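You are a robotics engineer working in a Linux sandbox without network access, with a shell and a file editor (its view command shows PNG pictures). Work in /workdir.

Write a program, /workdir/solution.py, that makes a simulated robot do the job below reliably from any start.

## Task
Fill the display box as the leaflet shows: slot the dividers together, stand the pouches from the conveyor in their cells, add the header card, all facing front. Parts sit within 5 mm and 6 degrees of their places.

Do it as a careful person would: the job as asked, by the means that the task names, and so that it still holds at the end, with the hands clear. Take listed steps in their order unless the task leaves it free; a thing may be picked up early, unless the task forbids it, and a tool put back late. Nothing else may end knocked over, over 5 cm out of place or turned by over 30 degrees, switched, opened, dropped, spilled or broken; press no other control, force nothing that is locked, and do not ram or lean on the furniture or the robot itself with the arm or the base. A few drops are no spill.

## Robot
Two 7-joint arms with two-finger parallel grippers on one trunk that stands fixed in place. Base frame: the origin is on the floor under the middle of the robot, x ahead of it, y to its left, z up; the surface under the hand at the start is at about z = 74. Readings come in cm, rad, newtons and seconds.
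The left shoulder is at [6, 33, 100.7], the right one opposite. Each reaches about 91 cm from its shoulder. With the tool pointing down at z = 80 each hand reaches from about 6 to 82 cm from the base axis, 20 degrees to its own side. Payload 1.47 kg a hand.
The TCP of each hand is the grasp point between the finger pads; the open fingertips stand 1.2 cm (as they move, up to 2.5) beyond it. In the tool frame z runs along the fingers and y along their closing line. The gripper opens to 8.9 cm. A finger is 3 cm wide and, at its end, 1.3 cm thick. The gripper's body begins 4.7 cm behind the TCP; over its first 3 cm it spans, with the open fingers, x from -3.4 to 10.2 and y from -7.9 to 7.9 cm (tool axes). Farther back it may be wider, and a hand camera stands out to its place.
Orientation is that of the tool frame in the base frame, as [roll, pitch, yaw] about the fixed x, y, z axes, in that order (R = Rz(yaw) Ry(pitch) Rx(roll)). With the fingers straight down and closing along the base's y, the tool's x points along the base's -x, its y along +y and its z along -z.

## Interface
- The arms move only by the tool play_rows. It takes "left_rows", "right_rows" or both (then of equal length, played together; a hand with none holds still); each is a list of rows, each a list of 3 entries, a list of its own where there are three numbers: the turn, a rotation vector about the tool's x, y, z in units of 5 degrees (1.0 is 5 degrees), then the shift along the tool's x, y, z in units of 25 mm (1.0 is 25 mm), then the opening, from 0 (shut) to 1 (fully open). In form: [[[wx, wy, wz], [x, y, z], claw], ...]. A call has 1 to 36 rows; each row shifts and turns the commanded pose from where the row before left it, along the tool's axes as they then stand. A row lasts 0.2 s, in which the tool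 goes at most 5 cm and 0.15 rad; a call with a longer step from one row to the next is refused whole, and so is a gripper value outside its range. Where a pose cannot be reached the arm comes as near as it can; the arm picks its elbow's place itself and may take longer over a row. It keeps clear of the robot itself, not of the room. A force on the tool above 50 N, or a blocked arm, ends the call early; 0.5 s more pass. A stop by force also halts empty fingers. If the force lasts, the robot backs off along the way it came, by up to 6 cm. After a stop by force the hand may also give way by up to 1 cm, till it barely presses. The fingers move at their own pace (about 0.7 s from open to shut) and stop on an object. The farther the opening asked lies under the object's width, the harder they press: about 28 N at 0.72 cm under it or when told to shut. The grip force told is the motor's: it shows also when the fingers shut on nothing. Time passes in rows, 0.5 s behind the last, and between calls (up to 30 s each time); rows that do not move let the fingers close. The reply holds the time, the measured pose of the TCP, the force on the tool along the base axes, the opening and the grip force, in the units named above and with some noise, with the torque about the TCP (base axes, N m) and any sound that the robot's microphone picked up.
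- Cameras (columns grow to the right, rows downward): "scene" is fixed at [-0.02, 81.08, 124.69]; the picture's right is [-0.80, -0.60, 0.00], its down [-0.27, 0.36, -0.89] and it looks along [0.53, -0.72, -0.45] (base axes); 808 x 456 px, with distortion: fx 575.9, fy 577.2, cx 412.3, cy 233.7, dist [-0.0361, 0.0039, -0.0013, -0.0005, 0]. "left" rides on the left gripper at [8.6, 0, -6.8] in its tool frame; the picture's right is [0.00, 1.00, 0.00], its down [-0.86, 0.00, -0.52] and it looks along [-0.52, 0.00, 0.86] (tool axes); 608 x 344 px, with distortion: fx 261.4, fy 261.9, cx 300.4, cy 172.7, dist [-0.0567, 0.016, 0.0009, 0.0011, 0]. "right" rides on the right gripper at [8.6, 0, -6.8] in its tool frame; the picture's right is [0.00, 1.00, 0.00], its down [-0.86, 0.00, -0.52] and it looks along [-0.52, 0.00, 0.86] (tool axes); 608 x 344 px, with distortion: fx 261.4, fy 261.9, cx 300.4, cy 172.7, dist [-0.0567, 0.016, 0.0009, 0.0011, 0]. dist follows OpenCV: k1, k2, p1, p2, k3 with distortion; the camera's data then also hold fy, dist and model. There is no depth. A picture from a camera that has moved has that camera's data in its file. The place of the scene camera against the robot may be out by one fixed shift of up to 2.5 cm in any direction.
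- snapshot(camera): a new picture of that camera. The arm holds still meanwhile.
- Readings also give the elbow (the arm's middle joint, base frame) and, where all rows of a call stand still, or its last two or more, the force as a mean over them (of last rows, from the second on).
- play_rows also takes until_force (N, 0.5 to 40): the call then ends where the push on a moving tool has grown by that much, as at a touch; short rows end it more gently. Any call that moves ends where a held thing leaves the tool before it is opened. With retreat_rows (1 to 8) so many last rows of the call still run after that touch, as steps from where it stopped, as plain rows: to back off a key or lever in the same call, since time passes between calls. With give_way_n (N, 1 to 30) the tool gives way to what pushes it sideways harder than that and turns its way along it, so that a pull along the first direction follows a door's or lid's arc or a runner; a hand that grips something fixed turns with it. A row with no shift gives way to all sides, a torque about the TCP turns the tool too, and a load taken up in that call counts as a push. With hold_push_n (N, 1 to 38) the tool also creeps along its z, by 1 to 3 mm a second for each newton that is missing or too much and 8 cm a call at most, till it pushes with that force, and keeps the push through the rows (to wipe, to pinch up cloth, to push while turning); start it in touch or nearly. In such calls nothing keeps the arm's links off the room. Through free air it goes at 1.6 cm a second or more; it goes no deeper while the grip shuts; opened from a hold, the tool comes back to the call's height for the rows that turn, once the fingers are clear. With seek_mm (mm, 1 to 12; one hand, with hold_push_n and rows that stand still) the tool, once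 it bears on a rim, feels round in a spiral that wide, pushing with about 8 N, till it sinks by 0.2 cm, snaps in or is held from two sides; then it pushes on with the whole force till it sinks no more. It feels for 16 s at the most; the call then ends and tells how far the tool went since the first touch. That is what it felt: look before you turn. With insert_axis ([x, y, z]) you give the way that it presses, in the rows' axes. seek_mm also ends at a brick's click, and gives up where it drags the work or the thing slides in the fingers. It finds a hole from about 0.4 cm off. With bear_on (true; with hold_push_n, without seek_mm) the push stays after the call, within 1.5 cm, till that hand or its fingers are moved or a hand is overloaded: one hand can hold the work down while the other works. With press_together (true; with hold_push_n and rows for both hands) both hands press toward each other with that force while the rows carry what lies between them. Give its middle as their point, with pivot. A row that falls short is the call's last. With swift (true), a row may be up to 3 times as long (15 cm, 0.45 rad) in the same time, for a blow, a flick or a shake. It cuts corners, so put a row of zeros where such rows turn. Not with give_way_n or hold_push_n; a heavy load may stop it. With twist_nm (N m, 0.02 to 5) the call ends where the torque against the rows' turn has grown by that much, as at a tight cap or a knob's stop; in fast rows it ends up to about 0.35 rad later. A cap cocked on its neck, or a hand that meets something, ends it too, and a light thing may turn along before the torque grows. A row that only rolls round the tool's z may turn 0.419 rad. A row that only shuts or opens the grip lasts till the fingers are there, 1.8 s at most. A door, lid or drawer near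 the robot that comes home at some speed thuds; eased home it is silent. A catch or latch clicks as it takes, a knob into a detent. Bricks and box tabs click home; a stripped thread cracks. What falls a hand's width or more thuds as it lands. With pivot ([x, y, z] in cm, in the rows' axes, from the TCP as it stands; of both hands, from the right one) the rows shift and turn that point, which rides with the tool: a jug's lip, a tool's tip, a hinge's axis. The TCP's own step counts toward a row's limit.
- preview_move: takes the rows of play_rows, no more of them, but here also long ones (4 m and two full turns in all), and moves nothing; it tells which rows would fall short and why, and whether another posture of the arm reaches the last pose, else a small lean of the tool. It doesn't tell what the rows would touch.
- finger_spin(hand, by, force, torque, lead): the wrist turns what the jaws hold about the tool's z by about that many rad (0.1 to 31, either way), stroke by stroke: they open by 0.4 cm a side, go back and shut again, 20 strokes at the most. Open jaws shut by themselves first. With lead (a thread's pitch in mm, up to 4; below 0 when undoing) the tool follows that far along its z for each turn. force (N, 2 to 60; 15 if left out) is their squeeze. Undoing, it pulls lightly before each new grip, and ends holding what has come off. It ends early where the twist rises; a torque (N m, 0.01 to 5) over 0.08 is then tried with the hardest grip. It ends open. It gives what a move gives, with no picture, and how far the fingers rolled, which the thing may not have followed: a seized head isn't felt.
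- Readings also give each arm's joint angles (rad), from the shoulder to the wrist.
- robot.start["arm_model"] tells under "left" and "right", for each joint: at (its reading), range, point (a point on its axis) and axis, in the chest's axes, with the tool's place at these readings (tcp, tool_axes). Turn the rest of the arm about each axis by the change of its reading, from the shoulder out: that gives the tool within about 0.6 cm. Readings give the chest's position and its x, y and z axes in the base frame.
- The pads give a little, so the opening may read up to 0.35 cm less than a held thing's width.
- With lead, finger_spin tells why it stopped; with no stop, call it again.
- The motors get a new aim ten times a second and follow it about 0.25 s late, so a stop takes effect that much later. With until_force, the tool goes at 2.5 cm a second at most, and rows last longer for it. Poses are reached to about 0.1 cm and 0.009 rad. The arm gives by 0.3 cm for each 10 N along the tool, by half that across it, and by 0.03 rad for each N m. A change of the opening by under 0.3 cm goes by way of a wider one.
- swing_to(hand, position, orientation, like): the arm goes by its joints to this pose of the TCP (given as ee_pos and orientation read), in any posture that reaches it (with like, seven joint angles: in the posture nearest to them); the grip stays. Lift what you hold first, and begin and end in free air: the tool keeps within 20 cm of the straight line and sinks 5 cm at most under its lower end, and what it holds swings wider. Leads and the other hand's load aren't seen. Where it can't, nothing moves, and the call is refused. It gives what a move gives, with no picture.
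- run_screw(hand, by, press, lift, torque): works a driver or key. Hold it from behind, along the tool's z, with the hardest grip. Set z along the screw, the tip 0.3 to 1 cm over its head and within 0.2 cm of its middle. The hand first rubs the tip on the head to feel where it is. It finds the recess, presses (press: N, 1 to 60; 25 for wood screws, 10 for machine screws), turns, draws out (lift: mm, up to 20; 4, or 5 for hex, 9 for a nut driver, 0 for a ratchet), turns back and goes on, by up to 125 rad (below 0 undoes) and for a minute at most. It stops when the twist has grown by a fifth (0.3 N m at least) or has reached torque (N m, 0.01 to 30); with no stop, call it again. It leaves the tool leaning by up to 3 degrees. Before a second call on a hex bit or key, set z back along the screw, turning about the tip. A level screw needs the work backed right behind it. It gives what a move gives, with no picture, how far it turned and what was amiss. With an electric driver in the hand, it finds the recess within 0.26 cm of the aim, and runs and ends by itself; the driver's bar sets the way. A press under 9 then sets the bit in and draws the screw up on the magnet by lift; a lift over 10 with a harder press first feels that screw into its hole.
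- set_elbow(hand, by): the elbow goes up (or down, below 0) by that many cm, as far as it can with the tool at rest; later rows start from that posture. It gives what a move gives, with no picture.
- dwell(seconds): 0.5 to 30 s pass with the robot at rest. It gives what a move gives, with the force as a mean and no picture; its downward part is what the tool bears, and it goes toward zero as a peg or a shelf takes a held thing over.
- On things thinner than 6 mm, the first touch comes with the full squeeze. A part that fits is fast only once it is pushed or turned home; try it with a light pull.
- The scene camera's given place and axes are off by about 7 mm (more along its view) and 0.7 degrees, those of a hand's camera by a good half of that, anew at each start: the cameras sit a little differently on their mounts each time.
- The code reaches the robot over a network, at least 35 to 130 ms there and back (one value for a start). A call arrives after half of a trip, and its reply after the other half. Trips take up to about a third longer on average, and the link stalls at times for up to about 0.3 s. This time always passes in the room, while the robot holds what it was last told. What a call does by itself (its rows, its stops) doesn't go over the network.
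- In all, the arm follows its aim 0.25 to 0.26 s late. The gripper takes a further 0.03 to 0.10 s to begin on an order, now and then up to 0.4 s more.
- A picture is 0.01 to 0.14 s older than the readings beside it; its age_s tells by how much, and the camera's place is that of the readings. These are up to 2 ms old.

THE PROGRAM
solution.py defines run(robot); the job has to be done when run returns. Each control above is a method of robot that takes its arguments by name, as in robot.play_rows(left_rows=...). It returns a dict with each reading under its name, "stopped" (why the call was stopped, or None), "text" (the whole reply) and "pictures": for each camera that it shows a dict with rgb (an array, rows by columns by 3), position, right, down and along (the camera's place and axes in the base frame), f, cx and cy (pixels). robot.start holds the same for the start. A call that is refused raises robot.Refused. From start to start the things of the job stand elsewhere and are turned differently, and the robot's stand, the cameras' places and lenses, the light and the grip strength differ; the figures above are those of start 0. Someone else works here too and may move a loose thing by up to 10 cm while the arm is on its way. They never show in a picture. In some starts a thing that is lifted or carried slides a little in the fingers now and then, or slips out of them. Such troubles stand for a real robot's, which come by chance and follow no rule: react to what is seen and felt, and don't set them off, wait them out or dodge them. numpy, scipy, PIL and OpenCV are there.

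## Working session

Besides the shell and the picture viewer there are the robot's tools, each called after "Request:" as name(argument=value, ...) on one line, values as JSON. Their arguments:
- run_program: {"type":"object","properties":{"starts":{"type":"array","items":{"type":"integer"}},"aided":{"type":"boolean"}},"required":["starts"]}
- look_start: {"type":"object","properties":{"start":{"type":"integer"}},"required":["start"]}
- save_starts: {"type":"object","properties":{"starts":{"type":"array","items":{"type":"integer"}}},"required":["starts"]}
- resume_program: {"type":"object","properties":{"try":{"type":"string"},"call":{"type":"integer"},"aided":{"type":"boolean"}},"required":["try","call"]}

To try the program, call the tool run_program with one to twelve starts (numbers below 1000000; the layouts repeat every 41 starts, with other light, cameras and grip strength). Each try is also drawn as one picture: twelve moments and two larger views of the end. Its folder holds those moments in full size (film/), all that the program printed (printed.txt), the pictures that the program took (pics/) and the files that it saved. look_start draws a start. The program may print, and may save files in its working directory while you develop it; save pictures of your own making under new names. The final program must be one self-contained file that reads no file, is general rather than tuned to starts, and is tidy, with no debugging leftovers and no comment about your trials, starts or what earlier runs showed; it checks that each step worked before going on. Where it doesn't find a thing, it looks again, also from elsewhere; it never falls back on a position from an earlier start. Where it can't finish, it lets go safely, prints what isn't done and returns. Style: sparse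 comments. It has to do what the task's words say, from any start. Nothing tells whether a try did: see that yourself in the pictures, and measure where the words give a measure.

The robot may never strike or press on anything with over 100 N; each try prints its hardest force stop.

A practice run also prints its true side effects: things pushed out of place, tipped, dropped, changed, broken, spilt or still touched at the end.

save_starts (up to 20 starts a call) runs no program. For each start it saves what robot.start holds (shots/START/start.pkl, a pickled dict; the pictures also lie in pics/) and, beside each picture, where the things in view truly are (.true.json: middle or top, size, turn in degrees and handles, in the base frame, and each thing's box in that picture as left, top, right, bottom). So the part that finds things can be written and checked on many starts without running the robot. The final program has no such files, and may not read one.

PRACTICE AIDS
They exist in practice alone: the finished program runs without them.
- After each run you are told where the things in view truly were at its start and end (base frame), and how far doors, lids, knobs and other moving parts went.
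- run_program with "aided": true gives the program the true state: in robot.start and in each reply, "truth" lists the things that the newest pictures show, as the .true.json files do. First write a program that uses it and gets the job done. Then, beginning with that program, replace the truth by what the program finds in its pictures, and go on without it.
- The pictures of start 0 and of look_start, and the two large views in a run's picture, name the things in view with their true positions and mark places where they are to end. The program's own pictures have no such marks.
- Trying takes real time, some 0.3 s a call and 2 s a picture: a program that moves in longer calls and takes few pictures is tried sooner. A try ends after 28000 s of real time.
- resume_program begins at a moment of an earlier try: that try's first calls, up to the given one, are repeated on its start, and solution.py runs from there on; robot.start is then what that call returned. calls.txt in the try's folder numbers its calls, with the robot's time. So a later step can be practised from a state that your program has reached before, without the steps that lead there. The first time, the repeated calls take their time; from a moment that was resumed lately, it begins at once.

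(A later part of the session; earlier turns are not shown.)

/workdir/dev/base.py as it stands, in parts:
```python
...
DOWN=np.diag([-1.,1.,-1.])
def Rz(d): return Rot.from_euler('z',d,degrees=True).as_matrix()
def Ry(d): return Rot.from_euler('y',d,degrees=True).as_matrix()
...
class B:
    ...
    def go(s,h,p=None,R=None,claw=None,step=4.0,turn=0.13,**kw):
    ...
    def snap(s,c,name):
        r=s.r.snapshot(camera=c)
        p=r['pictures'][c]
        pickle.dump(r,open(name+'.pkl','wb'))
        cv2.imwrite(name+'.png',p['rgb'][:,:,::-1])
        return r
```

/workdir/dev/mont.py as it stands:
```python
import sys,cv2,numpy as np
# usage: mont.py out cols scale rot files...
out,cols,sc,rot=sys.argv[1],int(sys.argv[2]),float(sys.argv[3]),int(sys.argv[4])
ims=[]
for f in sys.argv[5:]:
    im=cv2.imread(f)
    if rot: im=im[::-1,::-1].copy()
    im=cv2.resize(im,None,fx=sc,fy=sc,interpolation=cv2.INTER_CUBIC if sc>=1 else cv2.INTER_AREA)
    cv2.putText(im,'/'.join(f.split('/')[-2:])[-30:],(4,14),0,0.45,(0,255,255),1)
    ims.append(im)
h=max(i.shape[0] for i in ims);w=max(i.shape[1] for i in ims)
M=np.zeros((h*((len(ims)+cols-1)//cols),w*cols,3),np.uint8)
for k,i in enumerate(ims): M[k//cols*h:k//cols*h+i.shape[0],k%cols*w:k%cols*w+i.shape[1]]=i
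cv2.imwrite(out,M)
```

View /workdir/pics/m.png

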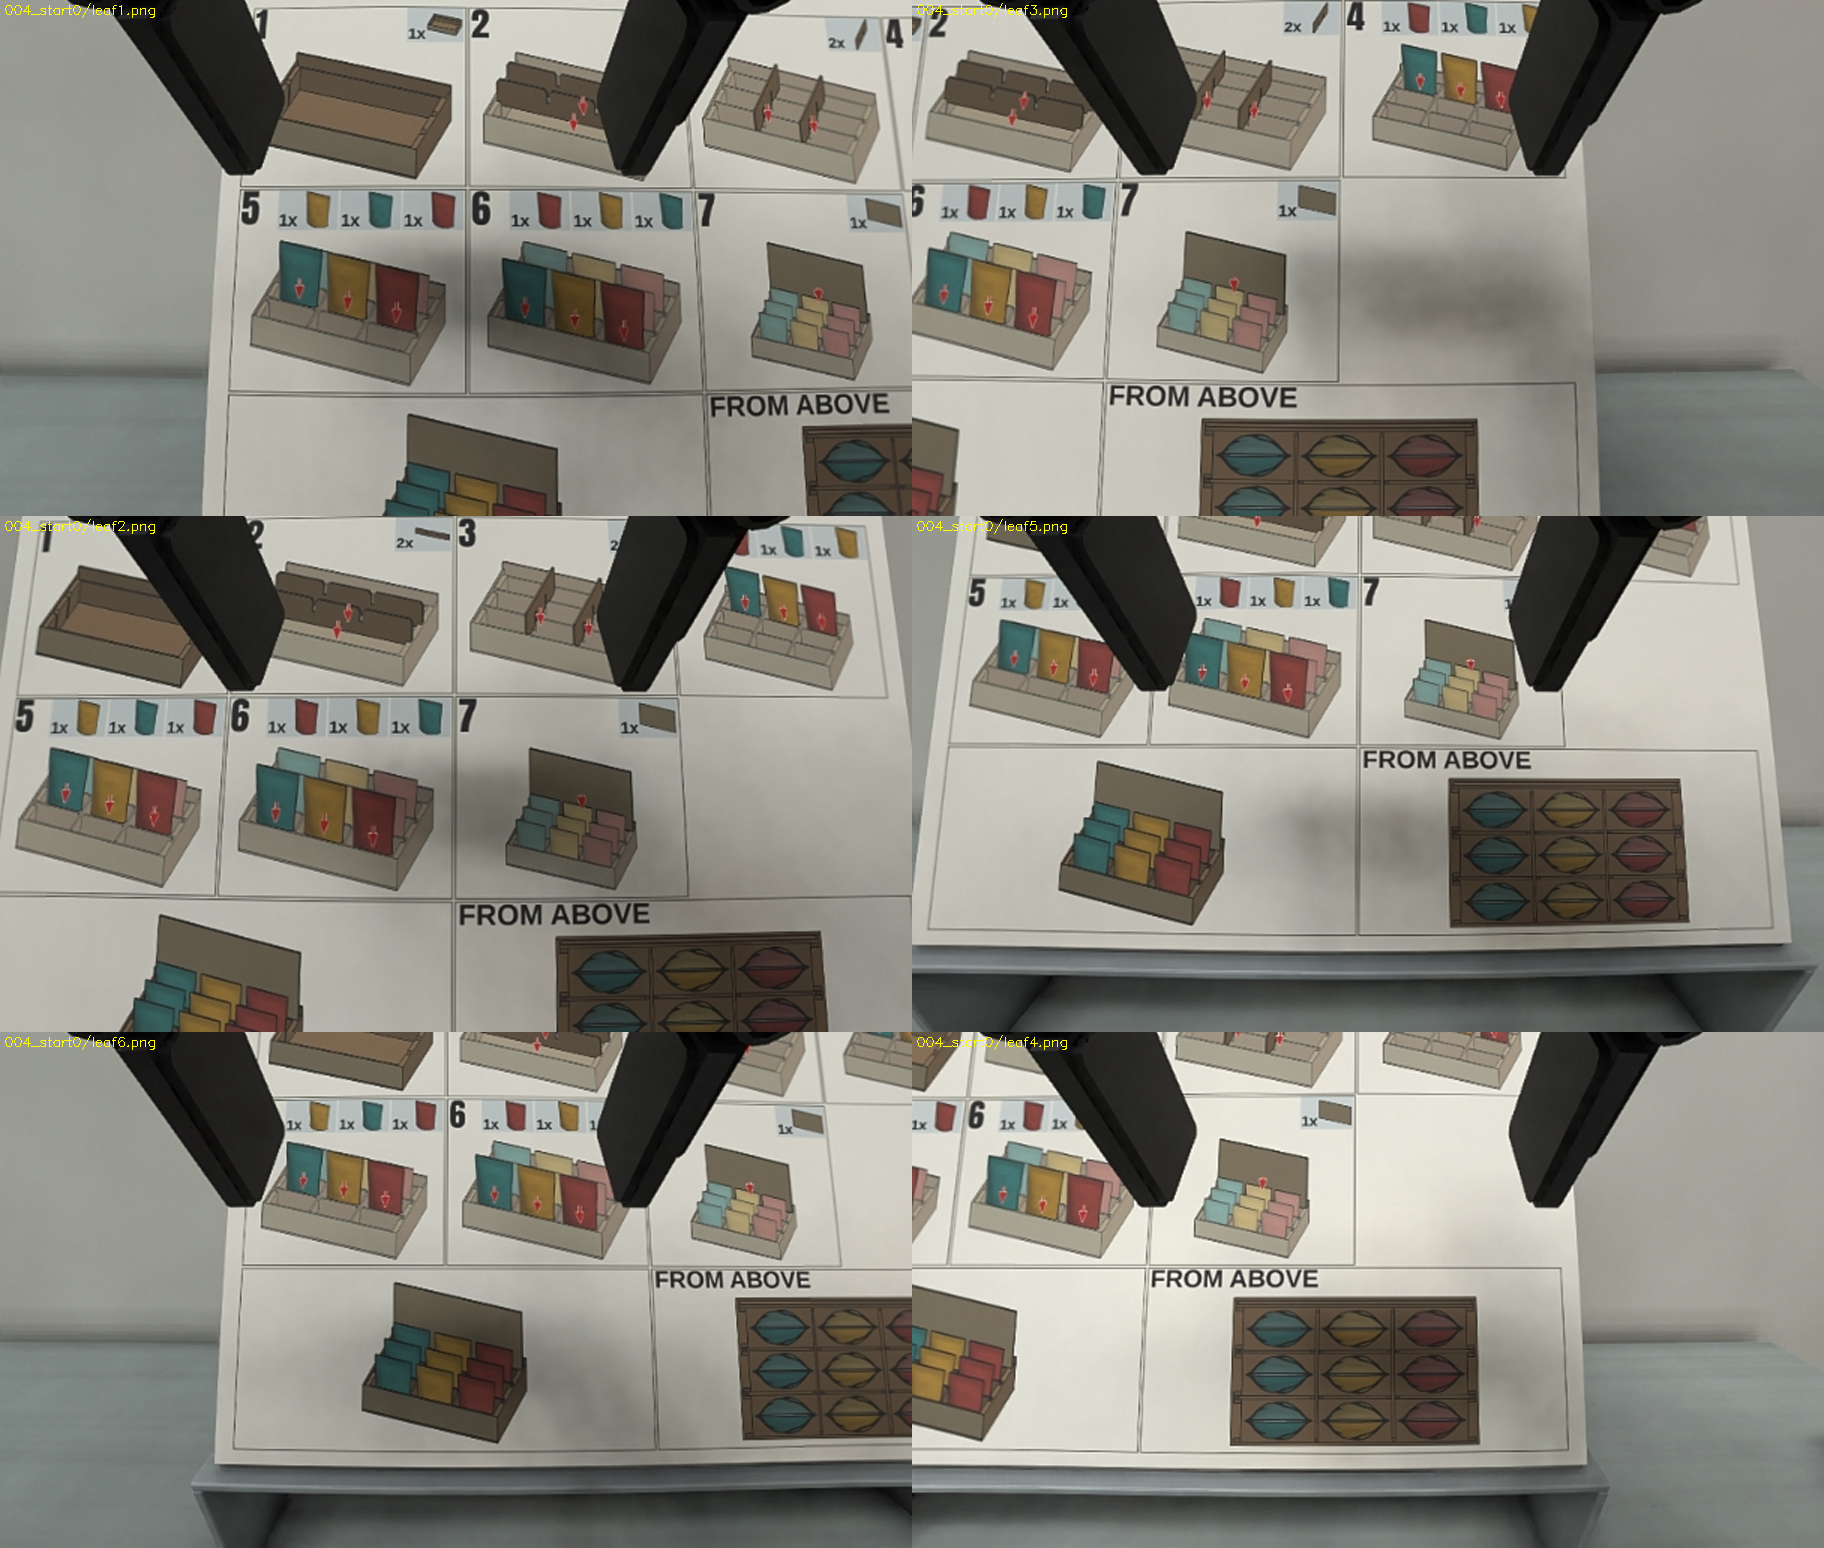

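View /workdir/pics/m2.png

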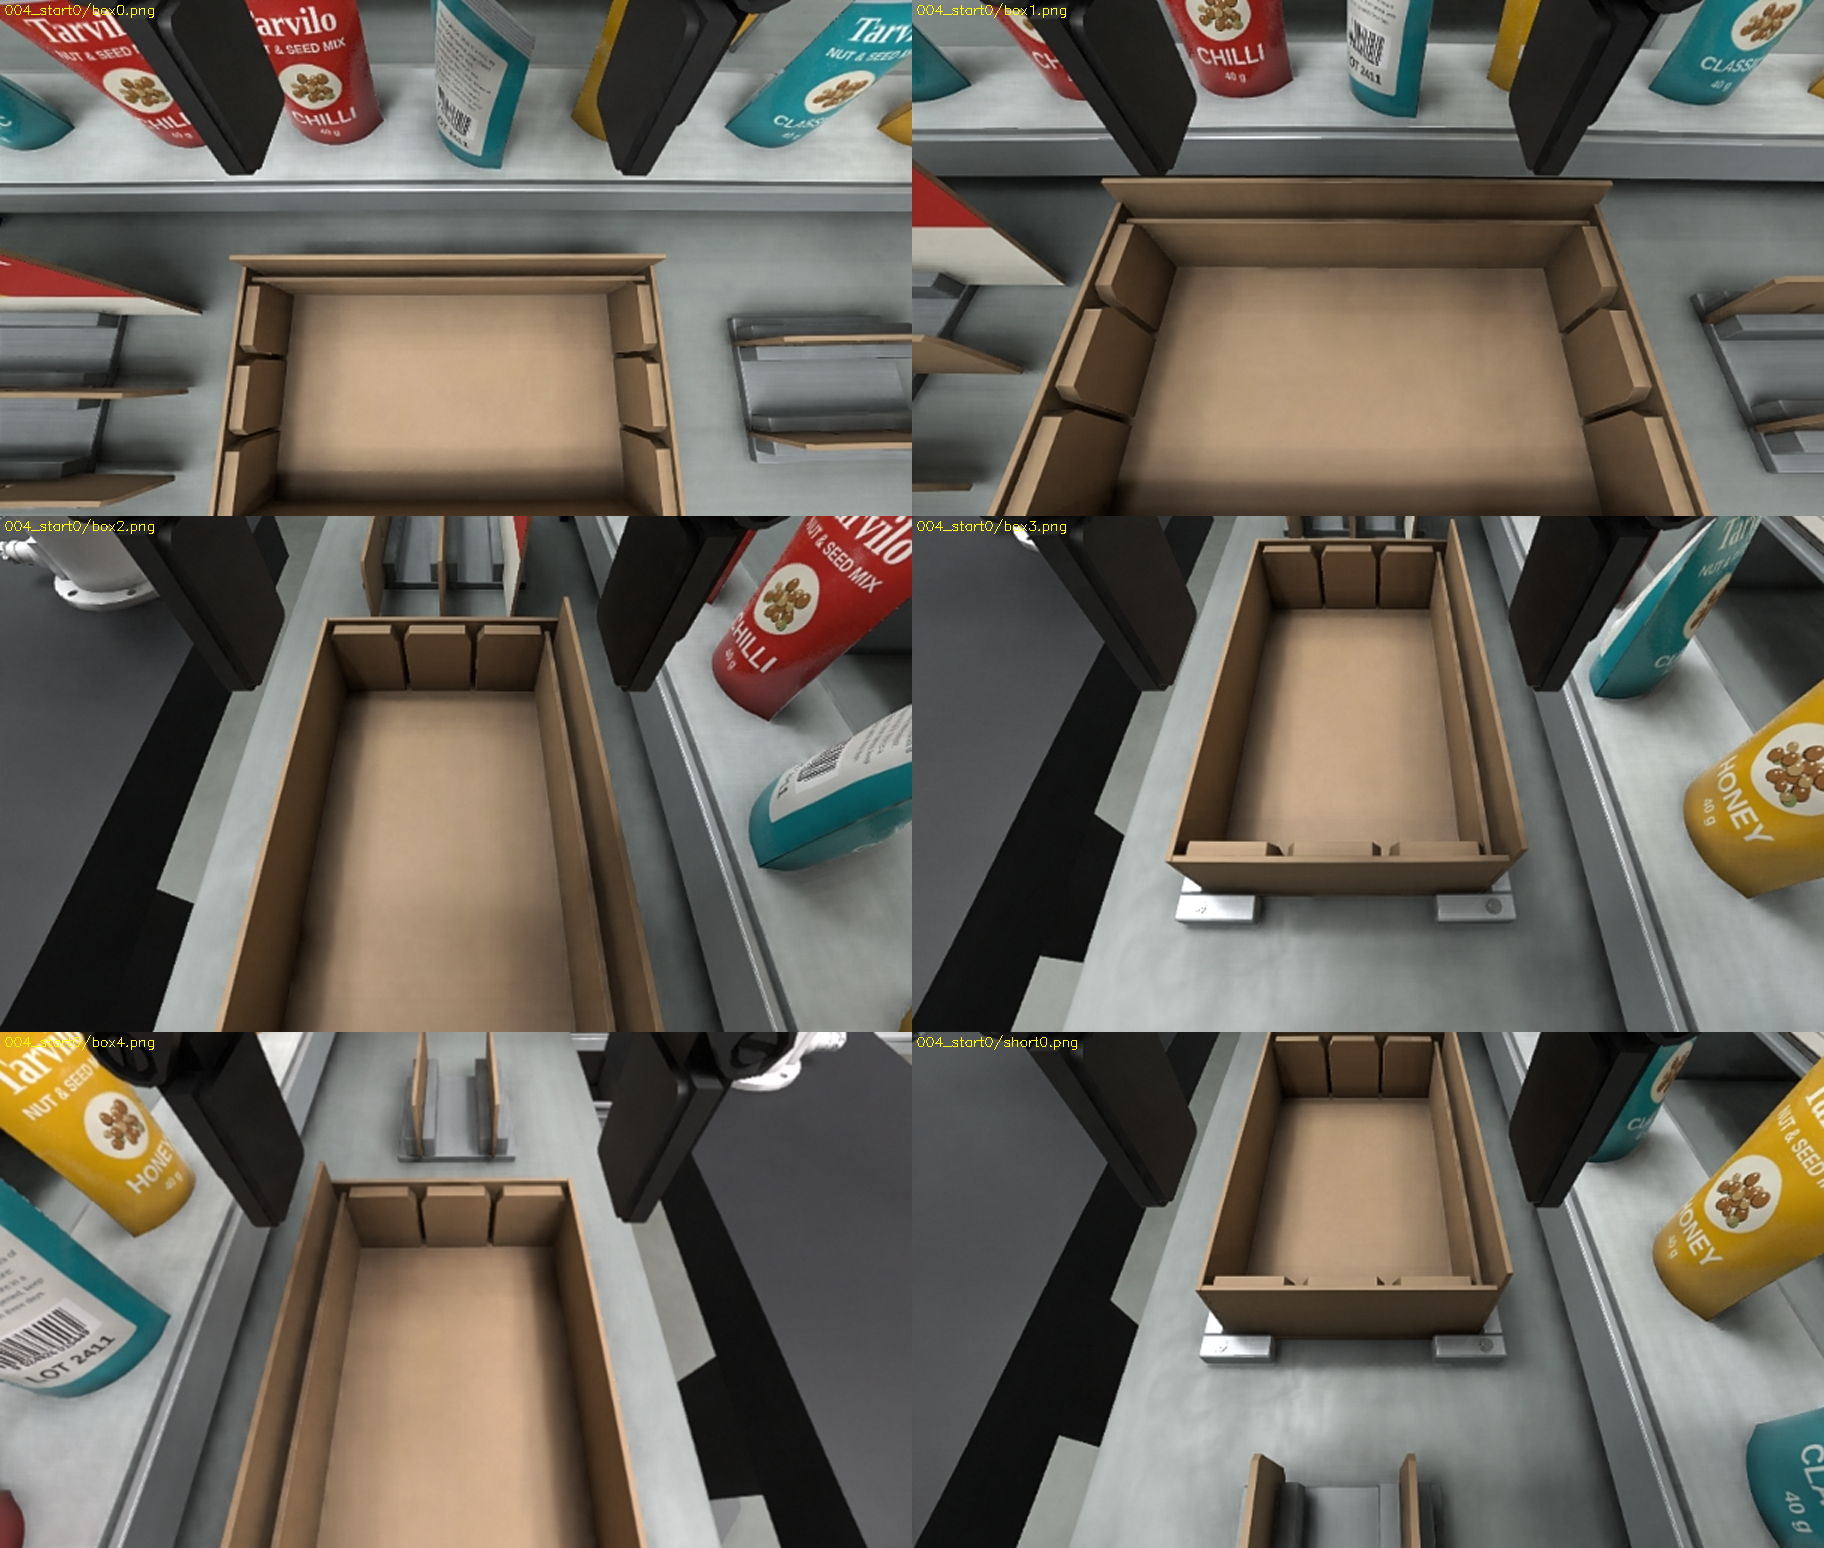

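View /workdir/pics/m3.png

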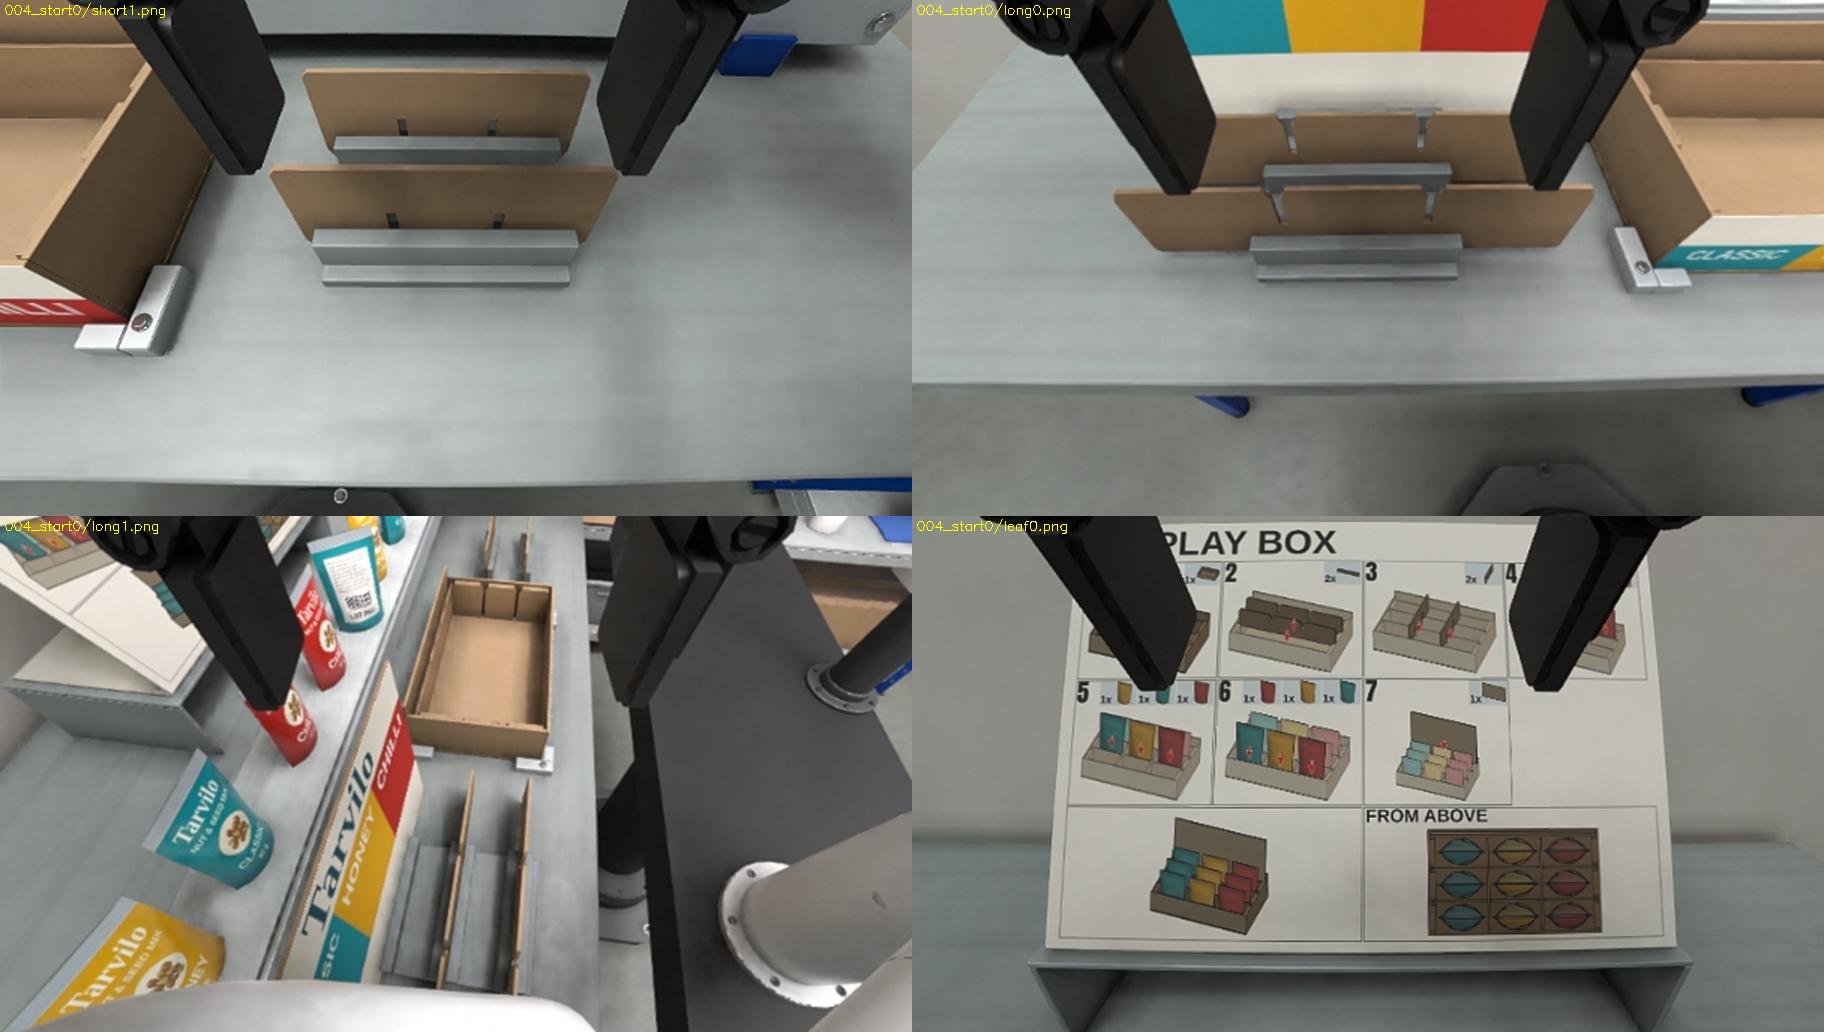

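```bash
cd /workdir; cat dev/base.py > solution.py; cat >> solution.py <<'E'
def run(robot):
    b=B(robot)
    def show(tag,h):
        l=b.last; print('   ',tag,l['time'],l[h+'_ee_pos'],l[h+'_orientation'],l[h+'_joint angles'],l[h+'_elbow'],l[h+'_wrist_force'])
    def still(h,n=1):
        b.last=robot.play_rows(**{h+'_rows':[[[0,0,0],[0,0,0],b.claw[h]]]*n}); show('still',h)
    def dw(h):
        b.last=robot.dwell(seconds=0.5); show('dwell',h)
    b.go('right',[35,-40,110],DOWN)
    h='left'
    b.go(h,[40,20,105],Rz(90)@DOWN); show('go',h); dw(h); dw(h); still(h); still(h); dw(h)
    for k in range(4):
        b.last=robot.play_rows(left_rows=[[[0,0,0],[0.02,0,0],1]]); show('tiny',h)
    for k in range(4):
        b.last=robot.play_rows(left_rows=[[[0,0,0],[-0.02,0,0],1]]); show('tiny-',h)
    for k in range(3):
        b.last=robot.play_rows(left_rows=[[[0,0,0],[0,0,0.4],1]]); show('1cm',h)
    b.go(h,[40,5,98],Rz(90)@DOWN); show('go',h); dw(h)
    for k in range(3): b.go(h,[40,5,98],Rz(90)@DOWN)
    print(robot.preview_move(left_rows=[[[0,0,0],[0,-16,0],1],[[0,0,0],[0,32,0],1]]))
    views=[([37,5,98],90,0,0),([37,0,90],90,0,0),([37,12,90],90,0,0),([37,5,97],135,0,0),([35,5,96],180,0,0),([38,5,88],180,0,0),([40,5,96],180,-20,0),([37,5,97],225,0,0),([37,5,96],270,0,0),([37,0,88],270,0,0),([37,10,88],270,0,0),([37,5,97],180,0,0),([37,5,97],90,0,0),([37,5,97],45,0,0),([40,5,96],0,0,0),([40,5,88],0,0,0),([42,5,96],0,25,0),([36,5,90],0,-15,0)]
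    for i,(p,yaw,pit,rol) in enumerate(views):
        b.go(h,p,Ry(pit)@Rz(yaw)@DOWN); dw(h)
        b.snap(h,f'v{i:02d}'); pickle.dump(b.last,open(f'v{i:02d}_r.pkl','wb'))
    b.go(h,[40,5,105],DOWN)
    r=robot.swing_to(hand='left',position=[50,25,105],orientation=list(Rot.from_matrix(Rz(200)@DOWN).as_euler('xyz')))
    b.last=r; print(r['text'])
E
```

```text
(no output)
```

Request:
run_program(starts=[0], aided=true)

```text
start 0: the program ran to its end; ended at 80 s after 80 calls; force stops 0; side effects: none; picture: runs/005_start0/film.png
truly, at the start (base frame, cm): long divider strip middle [31.5, 35.5, 77.5], turned -90.0 degrees; short divider strip middle [34.0, -22.0, 77.6], turned -90.0 degrees; long divider strip middle [37.0, 35.5, 77.5], turned -90.0 degrees; short divider strip middle [40.0, -22.0, 77.6], turned -90.0 degrees; header card middle [42.9, 35.5, 83.8], turned -90.0 degrees; mini pouch middle [55.0, 44.3, 85.5], turned -106.0 degrees; mini pouch middle [54.7, 34.6, 85.5], turned -90.0 degrees; mini pouch middle [54.8, 22.5, 85.5], turned -82.0 degrees; mini pouch middle [54.9, 12.7, 85.5], turned -87.0 degrees; mini pouch middle [53.7, 3.6, 85.5], turned 39.0 degrees; mini pouch middle [55.0, -6.5, 85.5], turned -97.0 degrees; mini pouch middle [54.8, -17.5, 85.5], turned -87.0 degrees; mini pouch middle [54.9, -29.1, 85.5], turned -87.0 degrees; mini pouch middle [53.6, -45.4, 85.5], turned -109.0 degrees; display box middle [37.4, 5.0, 77.7], turned -90.0 degrees; display leaflet middle [77.4, 0.0, 96.3], turned -90.0 degrees
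truly, at the end (base frame, cm): long divider strip middle [31.5, 35.5, 77.5], turned -90.0 degrees; short divider strip middle [34.0, -22.0, 77.6], turned -90.0 degrees; long divider strip middle [37.0, 35.5, 77.5], turned -90.0 degrees; short divider strip middle [40.0, -22.0, 77.6], turned -90.0 degrees; header card middle [42.9, 35.5, 83.8], turned -90.0 degrees; mini pouch middle [55.0, 44.3, 85.5], turned -106.0 degrees; mini pouch middle [54.7, 34.6, 85.5], turned -90.0 degrees; mini pouch middle [54.8, 22.5, 85.5], turned -82.0 degrees; mini pouch middle [54.9, 12.7, 85.5], turned -87.0 degrees; mini pouch middle [53.7, 3.6, 85.5], turned 39.0 degrees; mini pouch middle [55.0, -6.5, 85.5], turned -97.0 degrees; mini pouch middle [54.8, -17.5, 85.5], turned -87.0 degrees; mini pouch middle [54.9, -29.1, 85.5], turned -87.0 degrees; mini pouch middle [53.6, -45.4, 85.5], turned -109.0 degrees; display box middle [37.4, 5.0, 77.7], turned -90.0 degrees; display leaflet middle [77.4, 0.0, 96.3], turned -90.0 degrees
, 96.93] [3.142, -0.002, -0.002] [0.319, -0.195, 0.391, 2.227, 0.082, 1.096, 0.665] [4.54, 31.43, 129.94] [-0.3, 0.3, -0.3]
left go [37.  5. 97.] err [ 0.04 -0.05  0.13] rot [ 0.17  0.09 -0.18] F [-0.3, 0.1, 0.2] w 8.91 t 60.1 None []
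    dwell 61.2 [37.03, 4.97, 97.09] [3.14, 0.005, -1.571] [0.456, -0.173, 0.265, 2.21, 0.047, 1.105, -0.876] [5.51, 31.91, 130.44] [-0.4, -0.7, 0.3]
left go [37.  5. 97.] err [-0.09  0.04  0.  ] rot [-0.15 -0.15  0.13] F [0.2, 0.1, 0.1] w 8.91 t 63.2 None []
    dwell 64.2 [36.9, 5.03, 97.0] [-3.138, 0.0, -2.353] [0.52, -0.18, 0.204, 2.222, 0.042, 1.094, -1.651] [5.31, 32.37, 130.53] [-0.9, -0.7, -0.6]
left go [40.  5. 96.] err [ 0.03 -0.05 -0.07] rot [-0.02  0.17 -0.21] F [-0.1, 0.1, 0.1] w 8.91 t 66.3 None []
    dwell 67.3 [40.0, 4.95, 95.92] [3.142, -0.003, 3.14] [0.546, -0.084, 0.14, 2.157, 0.016, 1.072, -2.468] [7.91, 30.83, 130.12] [-0.4, 0.0, 0.2]
left go [40.  5. 88.] err [ 0.   -0.27  0.28] rot [ 0.21 -0.11 -0.21] F [-0.3, -0.1, 0.2] w 8.91 t 68.3 None []
    dwell 69.4 [39.96, 4.77, 88.22] [3.14, 0.002, 3.138] [0.546, 0.019, 0.148, 2.279, -0.009, 0.841, -2.443] [10.66, 29.44, 129.88] [-0.2, 0.1, -0.5]
left go [42.  5. 96.] err [-0.03  0.15 -0.09] rot [-0.39 -0.42  0.22] F [0.4, -0.6, -0.3] w 8.91 t 70.8 None []
    dwell 71.9 [41.99, 5.18, 95.87] [-3.136, -0.431, 3.141] [0.447, 0.255, 0.105, 1.733, 0.201, 1.527, -2.632] [17.02, 26.73, 127.68] [0.2, -0.6, -0.4]
left go [36.  5. 90.] err [0.15 0.18 0.07] rot [0.2  0.1  0.14] F [-0.3, 0.5, -0.2] w 8.91 t 73.7 None []
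    dwell 74.8 [36.16, 5.19, 90.07] [3.138, 0.258, -3.14] [0.543, -0.225, 0.271, 2.534, -0.211, 0.658, -2.171] [4.06, 32.57, 130.36] [-0.5, 0.0, 0.6]
left go [ 40.   5. 105.] err [-0.36 -0.18 -0.03] rot [-0.09  0.   -0.03] F [0.1, 0.0, -0.7] w 8.91 t 76.2 None []
time: 80.2
left_ee_pos: [50.0, 25.01, 105.03]
left_orientation: [3.138, -0.005, 0.349]
left_wrist_force: [-0.1, 0.8, 0.4]
left_torque: [-0.01, -0.01, 0.01]
left_width: 8.91
left_gripper_force: 0.1
left_joint angles: [0.007, -0.115, 0.162, 1.929, 0.019, 1.321, 0.513]
left_elbow: [7.74, 32.08, 130.16]
right_ee_pos: [34.84, -40.06, 109.93]
right_orientation: [3.141, 0.0, -3.142]
right_wrist_force: [0.3, -0.5, 0.2]
right_torque: [0.01, -0.01, 0.02]
right_width: 8.89
right_gripper_force: 0.1
right_joint angles: [0.716, -0.801, -0.583, 2.176, -0.408, 1.667, -2.899]
right_elbow: [-5.98, -46.84, 124.15]
chest position: [-0.02, -0.02, 100.7]
chest axes: [[1.0, 0.0, 0.0], [0.0, 1.0, 0.0], [0.0, 0.0, 1.0]]
```

```bash
cd /workdir; cat $(ls -d runs/* | tail -1)/printed.txt | cut -c1-1200
```

```text
right go [ 35. -40. 110.] err [-0.15 -0.09 -0.04] rot [0.21 0.   0.09] F [0.6, 0.5, 0.4] w 8.89 t 2.2 None []
left go [ 40.  20. 105.] err [ 0.02 -0.03  0.01] rot [-0.    0.09  0.22] F [0.0, 0.3, -0.4] w 8.91 t 5.4 None []
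    go 5.4 [40.02, 19.97, 105.01] [3.14, 0.0, -1.567] [0.382, -0.389, -0.014, 2.185, -0.003, 1.347, -1.199] [0.08, 35.38, 129.95] [0.0, 0.3, -0.4]
    dwell 6.4 [40.02, 19.97, 105.02] [3.14, -0.002, -1.571] [0.382, -0.389, -0.016, 2.185, -0.003, 1.347, -1.201] [0.08, 35.38, 129.95] [0.2, 0.5, 1.0]
    dwell 7.5 [40.02, 19.97, 105.02] [3.14, -0.002, -1.571] [0.382, -0.389, -0.016, 2.185, -0.003, 1.347, -1.201] [0.08, 35.38, 129.95] [0.3, -0.2, -0.3]
    still 8.2 [40.02, 19.97, 105.02] [3.14, -0.002, -1.571] [0.382, -0.389, -0.016, 2.185, -0.003, 1.347, -1.201] [0.08, 35.38, 129.95] [-0.3, -0.4, -0.2]
    still 9.0 [40.02, 19.97, 105.02] [3.14, -0.002, -1.571] [0.382, -0.389, -0.016, 2.185, -0.003, 1.347, -1.201] [0.08, 35.38, 129.95] [-0.2, -0.6, 0.0]
    dwell 10.0 [40.02, 19.97, 105.02] [3.14, -0.002, -1.571] [0.382, -0.389, -0.016, 2.185, -0.003, 1.347, -1.201] [0.08, 35.38, 129.95] [-0.1, 0.5, -0.3]
    tiny 10.8 [40.02, 19.97, 105.02] [3.14, -0.002, -1.571] [0.382, -0.389, -0.016, 2.185, -0.003, 1.347, -1.201] [0.08, 35.38, 129.95] [0.0, 0.1, -0.6]
    tiny 11.5 [39.93, 19.92, 105.01] [3.14, -0.002, -1.571] [0.384, -0.391, -0.014, 2.187, -0.003, 1.347, -1.199] [0.08, 35.38, 129.95] [0.0, -0.2, -0.7]
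    tiny 12.3 [39.97, 19.84, 105.02] [3.14, -0.002, -1.571] [0.384, -0.387, -0.012, 2.183, -0.003, 1.347, -1.197] [0.08, 35.38, 129.95] [0.1, 0.4, 0.4]
    tiny 13.0 [39.97, 19.85, 105.02] [3.14, -0.002, -1.571] [0.384, -0.387, -0.012, 2.183, -0.003, 1.347, -1.197] [0.08, 35.38, 129.95] [0.8, 0.2, -0.3]
    tiny- 13.8 [39.97, 19.85, 105.02] [3.14, -0.002, -1.571] [0.384, -0.387, -0.012, 2.183, -0.003, 1.347, -1.197] [0.08, 35.38, 129.95] [0.6, -0.5, -0.4]
    tiny- 14.8 [39.97, 19.85, 105.02] [3.14, -0.002, -1.571] [0.384, -0.387, -0.012, 2.183, -0.003, 1.347, -1.197] [0.08, 35.38, 129.95] [-0.1, -0.5, 0.9]
    tiny- 15.5 [39.97, 19.85, 105.02] [3.14, -0.002, -1.571] [0.384, -0.387, -0.012, 2.183, -0.003, 1.347, -1.197] [0.08, 35.38, 129.95] [0.0, -0.4, -0.8]
    tiny- 16.3 [39.92, 19.95, 105.02] [3.14, -0.002, -1.571] [0.382, -0.391, -0.014, 2.187, -0.003, 1.347, -1.199] [0.08, 35.38, 129.95] [0.0, -0.4, 0.1]
    1cm 17.0 [39.96, 19.96, 104.0] [3.14, -0.002, -1.571] [0.382, -0.391, -0.014, 2.215, -0.003, 1.319, -1.199] [0.08, 35.38, 129.95] [0.2, 0.5, -0.5]
    1cm 17.8 [40.0, 19.99, 103.05] [3.138, -0.002, -1.571] [0.382, -0.387, -0.016, 2.239, -0.003, 1.292, -1.201] [0.03, 35.49, 129.75] [0.5, 0.3, -1.1]
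    1cm 18.5 [39.93, 19.93, 102.0] [3.138, 0.0, -1.571] [0.382, -0.386, -0.014, 2.267, -0.003, 1.262, -1.199] [0.03, 35.49, 129.75] [-0.3, 0.3, 0.5]
left go [40.  5. 98.] err [0.27 0.29 0.02] rot [ 0.11 -0.32  0.1 ] F [-0.4, -0.9, 0.7] w 8.91 t 20.6 None []
    go 20.6 [40.27, 5.29, 98.02] [-3.136, 0.002, -1.569] [0.492, -0.108, 0.183, 2.121, 0.016, 1.124, -0.902] [7.24, 30.92, 130.35] [-0.4, -0.9, 0.7]
    dwell 21.7 [40.27, 5.28, 98.02] [-3.136, 0.002, -1.569] [0.492, -0.108, 0.183, 2.121, 0.016, 1.124, -0.902] [7.24, 30.92, 130.35] [-1.0, 0.1, 0.7]
left go [40.  5. 98.] err [-0.13 -0.14  0.04] rot [-0.23  0.09 -0.01] F [0.4, -0.6, -0.8] w 8.91 t 23.2 None []
left go [40.  5. 98.] err [ 0.   -0.07 -0.08] rot [-0.23  0.09  0.1 ] F [0.0, -0.2, -0.3] w 8.91 t 24.0 None []
left go [40.  5. 98.] err [ 0.04 -0.02  0.01] rot [ 0.52  0.02 -0.41] F [0.0, 0.7, -0.2] w 8.91 t 24.7 None []
{'stopped': None, 'text': 'left hand would fall short: row 1, 2 (row 1: the arm is stretched; short by 11.5 cm and 0.0 rad; another posture of the arm reaches the last pose)', 'left hand would fall short': 'row 1, 2 (row 1: the arm is stretched; short by 11.5 cm and 0.0 rad; another posture of the arm reaches the last pose)', 'truth': [{'name': 'long divider strip', 'centre': [31.5, 35.5, 77.5], 'size': [24.7, 0.3, 5.5], 'yaw': -90.0, 'tilt': 0, 'foot_top_z': [74.8, 80.3]}, {'name': 'short divider strip', 'centre': [34.0, -22.0, 77.6], 'size': [13.5, 0.3, 5.5], 'yaw': -90.0, 'tilt': 0, 'foot_top_z': [74.8, 80.3]}, {'name': 'long divider strip', 'centre': [37.0, 35.5, 77.5], 'size': [24.7, 0.3, 5.5], 'yaw': -90.0, 'tilt': 0, 'foot_top_z': [74.8, 80.3]}, {'name': 'short divider strip', 'centre': [40.0, -22.0, 77.6], 'size': [13.5, 0.3, 5.5], 'yaw': -90.0, 'tilt': 0, 'foot_top_z': [74.8, 80.3]}, {'name':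 'header card', 'centre': [42.9, 35.5, 83.8], 'size': [24.6, 0.3, 18.0], 'yaw': -90.0, 'tilt': 3, 'foot_top_z': [74.8, 92.8]}, {'name': 'mini pouch', 'centre': [55.0, 44.3, 85.5], 'size': [7.0, 3.4, 11.0], 'yaw': -106.0, 'tilt': 0, 'foot_top_z': [80.0, 91.0]}, {'name': 'mini pouch', 'c
left go [37.  5. 98.] err [-0.11 -0.03  0.02] rot [-0.11 -0.32  0.33] F [-0.3, -0.2, -0.5] w 8.91 t 25.5 None []
    dwell 26.6 [36.9, 4.97, 98.0] [-3.14, -0.004, -1.564] [0.515, -0.188, 0.208, 2.203, 0.044, 1.121, -0.864] [4.89, 32.02, 130.36] [0.6, -0.5, -0.9]
left go [37.  0. 90.] err [ 0.05 -0.03 -0.01] rot [ 0.    0.09 -0.01] F [0.2, -1.0, 0.3] w 8.91 t 27.8 None []
    dwell 28.8 [37.04, 0.03, 90.0] [3.141, -0.001, -1.571] [0.548, 0.026, 0.269, 2.215, -0.007, 0.901, -0.75] [10.46, 28.81, 129.93] [-0.3, -0.8, 0.0]
left go [37. 12. 90.] err [0.07 0.12 0.01] rot [-0.11  0.03 -0.18] F [-0.5, 0.0, 0.0] w 8.91 t 30.1 None []
    dwell 31.1 [37.08, 12.08, 90.0] [-3.141, 0.002, -1.574] [0.447, -0.229, 0.143, 2.485, 0.04, 0.885, -1.014] [4.28, 33.1, 130.15] [-0.4, -0.2, -0.8]
left go [37.  5. 97.] err [-0.11  0.07 -0.02] rot [ 0.27  0.14 -0.21] F [-0.3, -0.1, 0.3] w 8.91 t 33.2 None []
    dwell 34.2 [36.9, 5.05, 96.99] [-3.14, 0.005, -0.791] [0.417, -0.18, 0.302, 2.217, 0.058, 1.101, -0.103] [4.91, 31.88, 130.2] [-0.7, 0.0, 0.0]
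left go [35.  5. 96.] err [ 0.05 -0.07 -0.04] rot [ 0.03 -0.23  0.23] F [-0.4, 0.7, -0.2] w 8.91 t 36.3 None []
    dwell 37.3 [35.06, 4.93, 96.04] [-3.141, -0.004, 0.002] [0.356, -0.229, 0.387, 2.285, 0.096, 1.068, 0.691] [3.22, 31.71, 130.14] [0.0, -0.2, -0.3]
left go [38.  5. 88.] err [ 0.03 -0.06 -0.11] rot [-0.21 -0.    0.23] F [0.6, 0.1, -0.5] w 8.91 t 38.5 None []
    dwell 39.6 [38.03, 4.93, 87.9] [3.138, 0.0, 0.004] [0.326, -0.028, 0.389, 2.342, 0.019, 0.822, 0.707] [9.12, 29.84, 130.16] [-0.2, 0.3, -0.2]
left go [40.  5. 96.] err [ 0.01  0.07 -0.06] rot [-0.3   0.29  0.01] F [-0.1, -0.2, -0.3] w 8.91 t 40.8 None []
    dwell 41.9 [40.01, 5.05, 95.96] [3.138, -0.344, 0.002] [0.319, -0.279, 0.438, 2.419, -0.171, 0.728, 0.873] [2.14, 31.97, 130.21] [-0.7, -0.1, 0.4]
left go [37.  5. 97.] err [-0.04  0.    0.09] rot [ 0.31 -0.02 -0.19] F [-0.1, -0.4, 0.1] w 8.91 t 43.9 None []
    dwell 44.9 [36.96, 4.99, 97.07] [-3.138, -0.004, 0.78] [0.253, -0.192, 0.457, 2.213, 0.091, 1.105, 1.442] [4.54, 31.16, 130.53] [0.6, -0.2, 0.2]
left go [37.  5. 96.] err [-0.01 -0.16  0.11] rot [ 0.12 -0.21  0.24] F [-0.2, -0.4, -0.7] w 8.91 t 47.0 None []
    dwell 48.0 [36.99, 4.85, 96.11] [3.138, -0.002, 1.573] [0.176, -0.188, 0.534, 2.232, 0.105, 1.073, 2.225] [4.53, 30.64, 130.29] [0.3, 1.2, -0.4]
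left go [37.  0. 88.] err [-0.04 -0.06 -0.07] rot [-0.17  0.21  0.18] F [-0.9, 0.5, 0.1] w 8.91 t 49.2 None []
    dwell 50.3 [36.96, 0.01, 87.92] [-3.14, 0.003, 1.574] [0.213, 0.07, 0.609, 2.243, -0.047, 0.84, 2.426] [11.57, 28.61, 129.5] [-0.7, 0.5, -0.8]
left go [37. 10. 88.] err [ 0.11 -0.11  0.1 ] rot [-0.29  0.09  0.01] F [-0.2, 0.7, 0.9] w 8.91 t 51.5 None []
    dwell 52.5 [37.17, 9.83, 88.1] [-3.138, 0.003, 1.571] [0.134, -0.168, 0.499, 2.466, 0.113, 0.826, 2.121] [5.23, 30.58, 130.66] [-0.4, -0.4, -0.2]
left go [37.  5. 97.] err [-0.15  0.18 -0.06] rot [ 0.02 -0.11 -0.11] F [-0.1, -0.4, 0.0] w 8.91 t 55.8 None []
    dwell 56.8 [36.84, 5.21, 96.93] [3.142, -0.002, -0.002] [0.319, -0.195, 0.391, 2.227, 0.082, 1.096, 0.665] [4.54, 31.43, 129.94] [-0.3, 0.3, -0.3]
left go [37.  5. 97.] err [ 0.04 -0.05  0.13] rot [ 0.17  0.09 -0.18] F [-0.3, 0.1, 0.2] w 8.91 t 60.1 None []
    dwell 61.2 [37.03, 4.97, 97.09] [3.14, 0.005, -1.571] [0.456, -0.173, 0.265, 2.21, 0.047, 1.105, -0.876] [5.51, 31.91, 130.44] [-0.4, -0.7, 0.3]
left go [37.  5. 97.] err [-0.09  0.04  0.  ] rot [-0.15 -0.15  0.13] F [0.2, 0.1, 0.1] w 8.91 t 63.2 None []
    dwell 64.2 [36.9, 5.03, 97.0] [-3.138, 0.0, -2.353] [0.52, -0.18, 0.204, 2.222, 0.042, 1.094, -1.651] [5.31, 32.37, 130.53] [-0.9, -0.7, -0.6]
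left go [40.  5. 96.] err [ 0.03 -0.05 -0.07] rot [-0.02  0.17 -0.21] F [-0.1, 0.1, 0.1] w 8.91 t 66.3 None []
    dwell 67.3 [40.0, 4.95, 95.92] [3.142, -0.003, 3.14] [0.546, -0.084, 0.14, 2.157, 0.016, 1.072, -2.468] [7.91, 30.83, 130.12] [-0.4, 0.0, 0.2]
left go [40.  5. 88.] err [ 0.   -0.27  0.28] rot [ 0.21 -0.11 -0.21] F [-0.3, -0.1, 0.2] w 8.91 t 68.3 None []
    dwell 69.4 [39.96, 4.77, 88.22] [3.14, 0.002, 3.138] [0.546, 0.019, 0.148, 2.279, -0.009, 0.841, -2.443] [10.66, 29.44, 129.88] [-0.2, 0.1, -0.5]
left go [42.  5. 96.] err [-0.03  0.15 -0.09] rot [-0.39 -0.42  0.22] F [0.4, -0.6, -0.3] w 8.91 t 70.8 None []
    dwell 71.9 [41.99, 5.18, 95.87] [-3.136, -0.431, 3.141] [0.447, 0.255, 0.105, 1.733, 0.201, 1.527, -2.632] [17.02, 26.73, 127.68] [0.2, -0.6, -0.4]
left go [36.  5. 90.] err [0.15 0.18 0.07] rot [0.2  0.1  0.14] F [-0.3, 0.5, -0.2] w 8.91 t 73.7 None []
    dwell 74.8 [36.16, 5.19, 90.07] [3.138, 0.258, -3.14] [0.543, -0.225, 0.271, 2.534, -0.211, 0.658, -2.171] [4.06, 32.57, 130.36] [-0.5, 0.0, 0.6]
left go [ 40.   5. 105.] err [-0.36 -0.18 -0.03] rot [-0.09  0.   -0.03] F [0.1, 0.0, -0.7] w 8.91 t 76.2 None []
time: 80.2
left_ee_pos: [50.0, 25.01, 105.03]
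left_orientation: [3.138, -0.005, 0.349]
left_wrist_force: [-0.1, 0.8, 0.4]
left_torque: [-0.01, -0.01, 0.01]
left_width: 8.91
left_gripper_force: 0.1
left_joint angles: [0.007, -0.115, 0.162, 1.929, 0.019, 1.321, 0.513]
left_elbow: [7.74, 32.08, 130.16]
right_ee_pos: [34.84, -40.06, 109.93]
right_orientation: [3.141, 0.0, -3.142]
right_wrist_force: [0.3, -0.5, 0.2]
right_torque: [0.01, -0.01, 0.02]
right_width: 8.89
right_gripper_force: 0.1
right_joint angles: [0.716, -0.801, -0.583, 2.176, -0.408, 1.667, -2.899]
right_elbow: [-5.98, -46.84, 124.15]
chest position: [-0.02, -0.02, 100.7]
chest axes: [[1.0, 0.0, 0.0], [0.0, 1.0, 0.0], [0.0, 0.0, 1.0]]
```

```bash
cd /workdir; R=runs/005_start0; python3 dev/mont.py pics/m.png 3 1 1 $R/v??.png; python3 dev/mont.py pics/m2.png 1 3 1 $R/v09.png $R/v05.png
```

```text
(no output)
```

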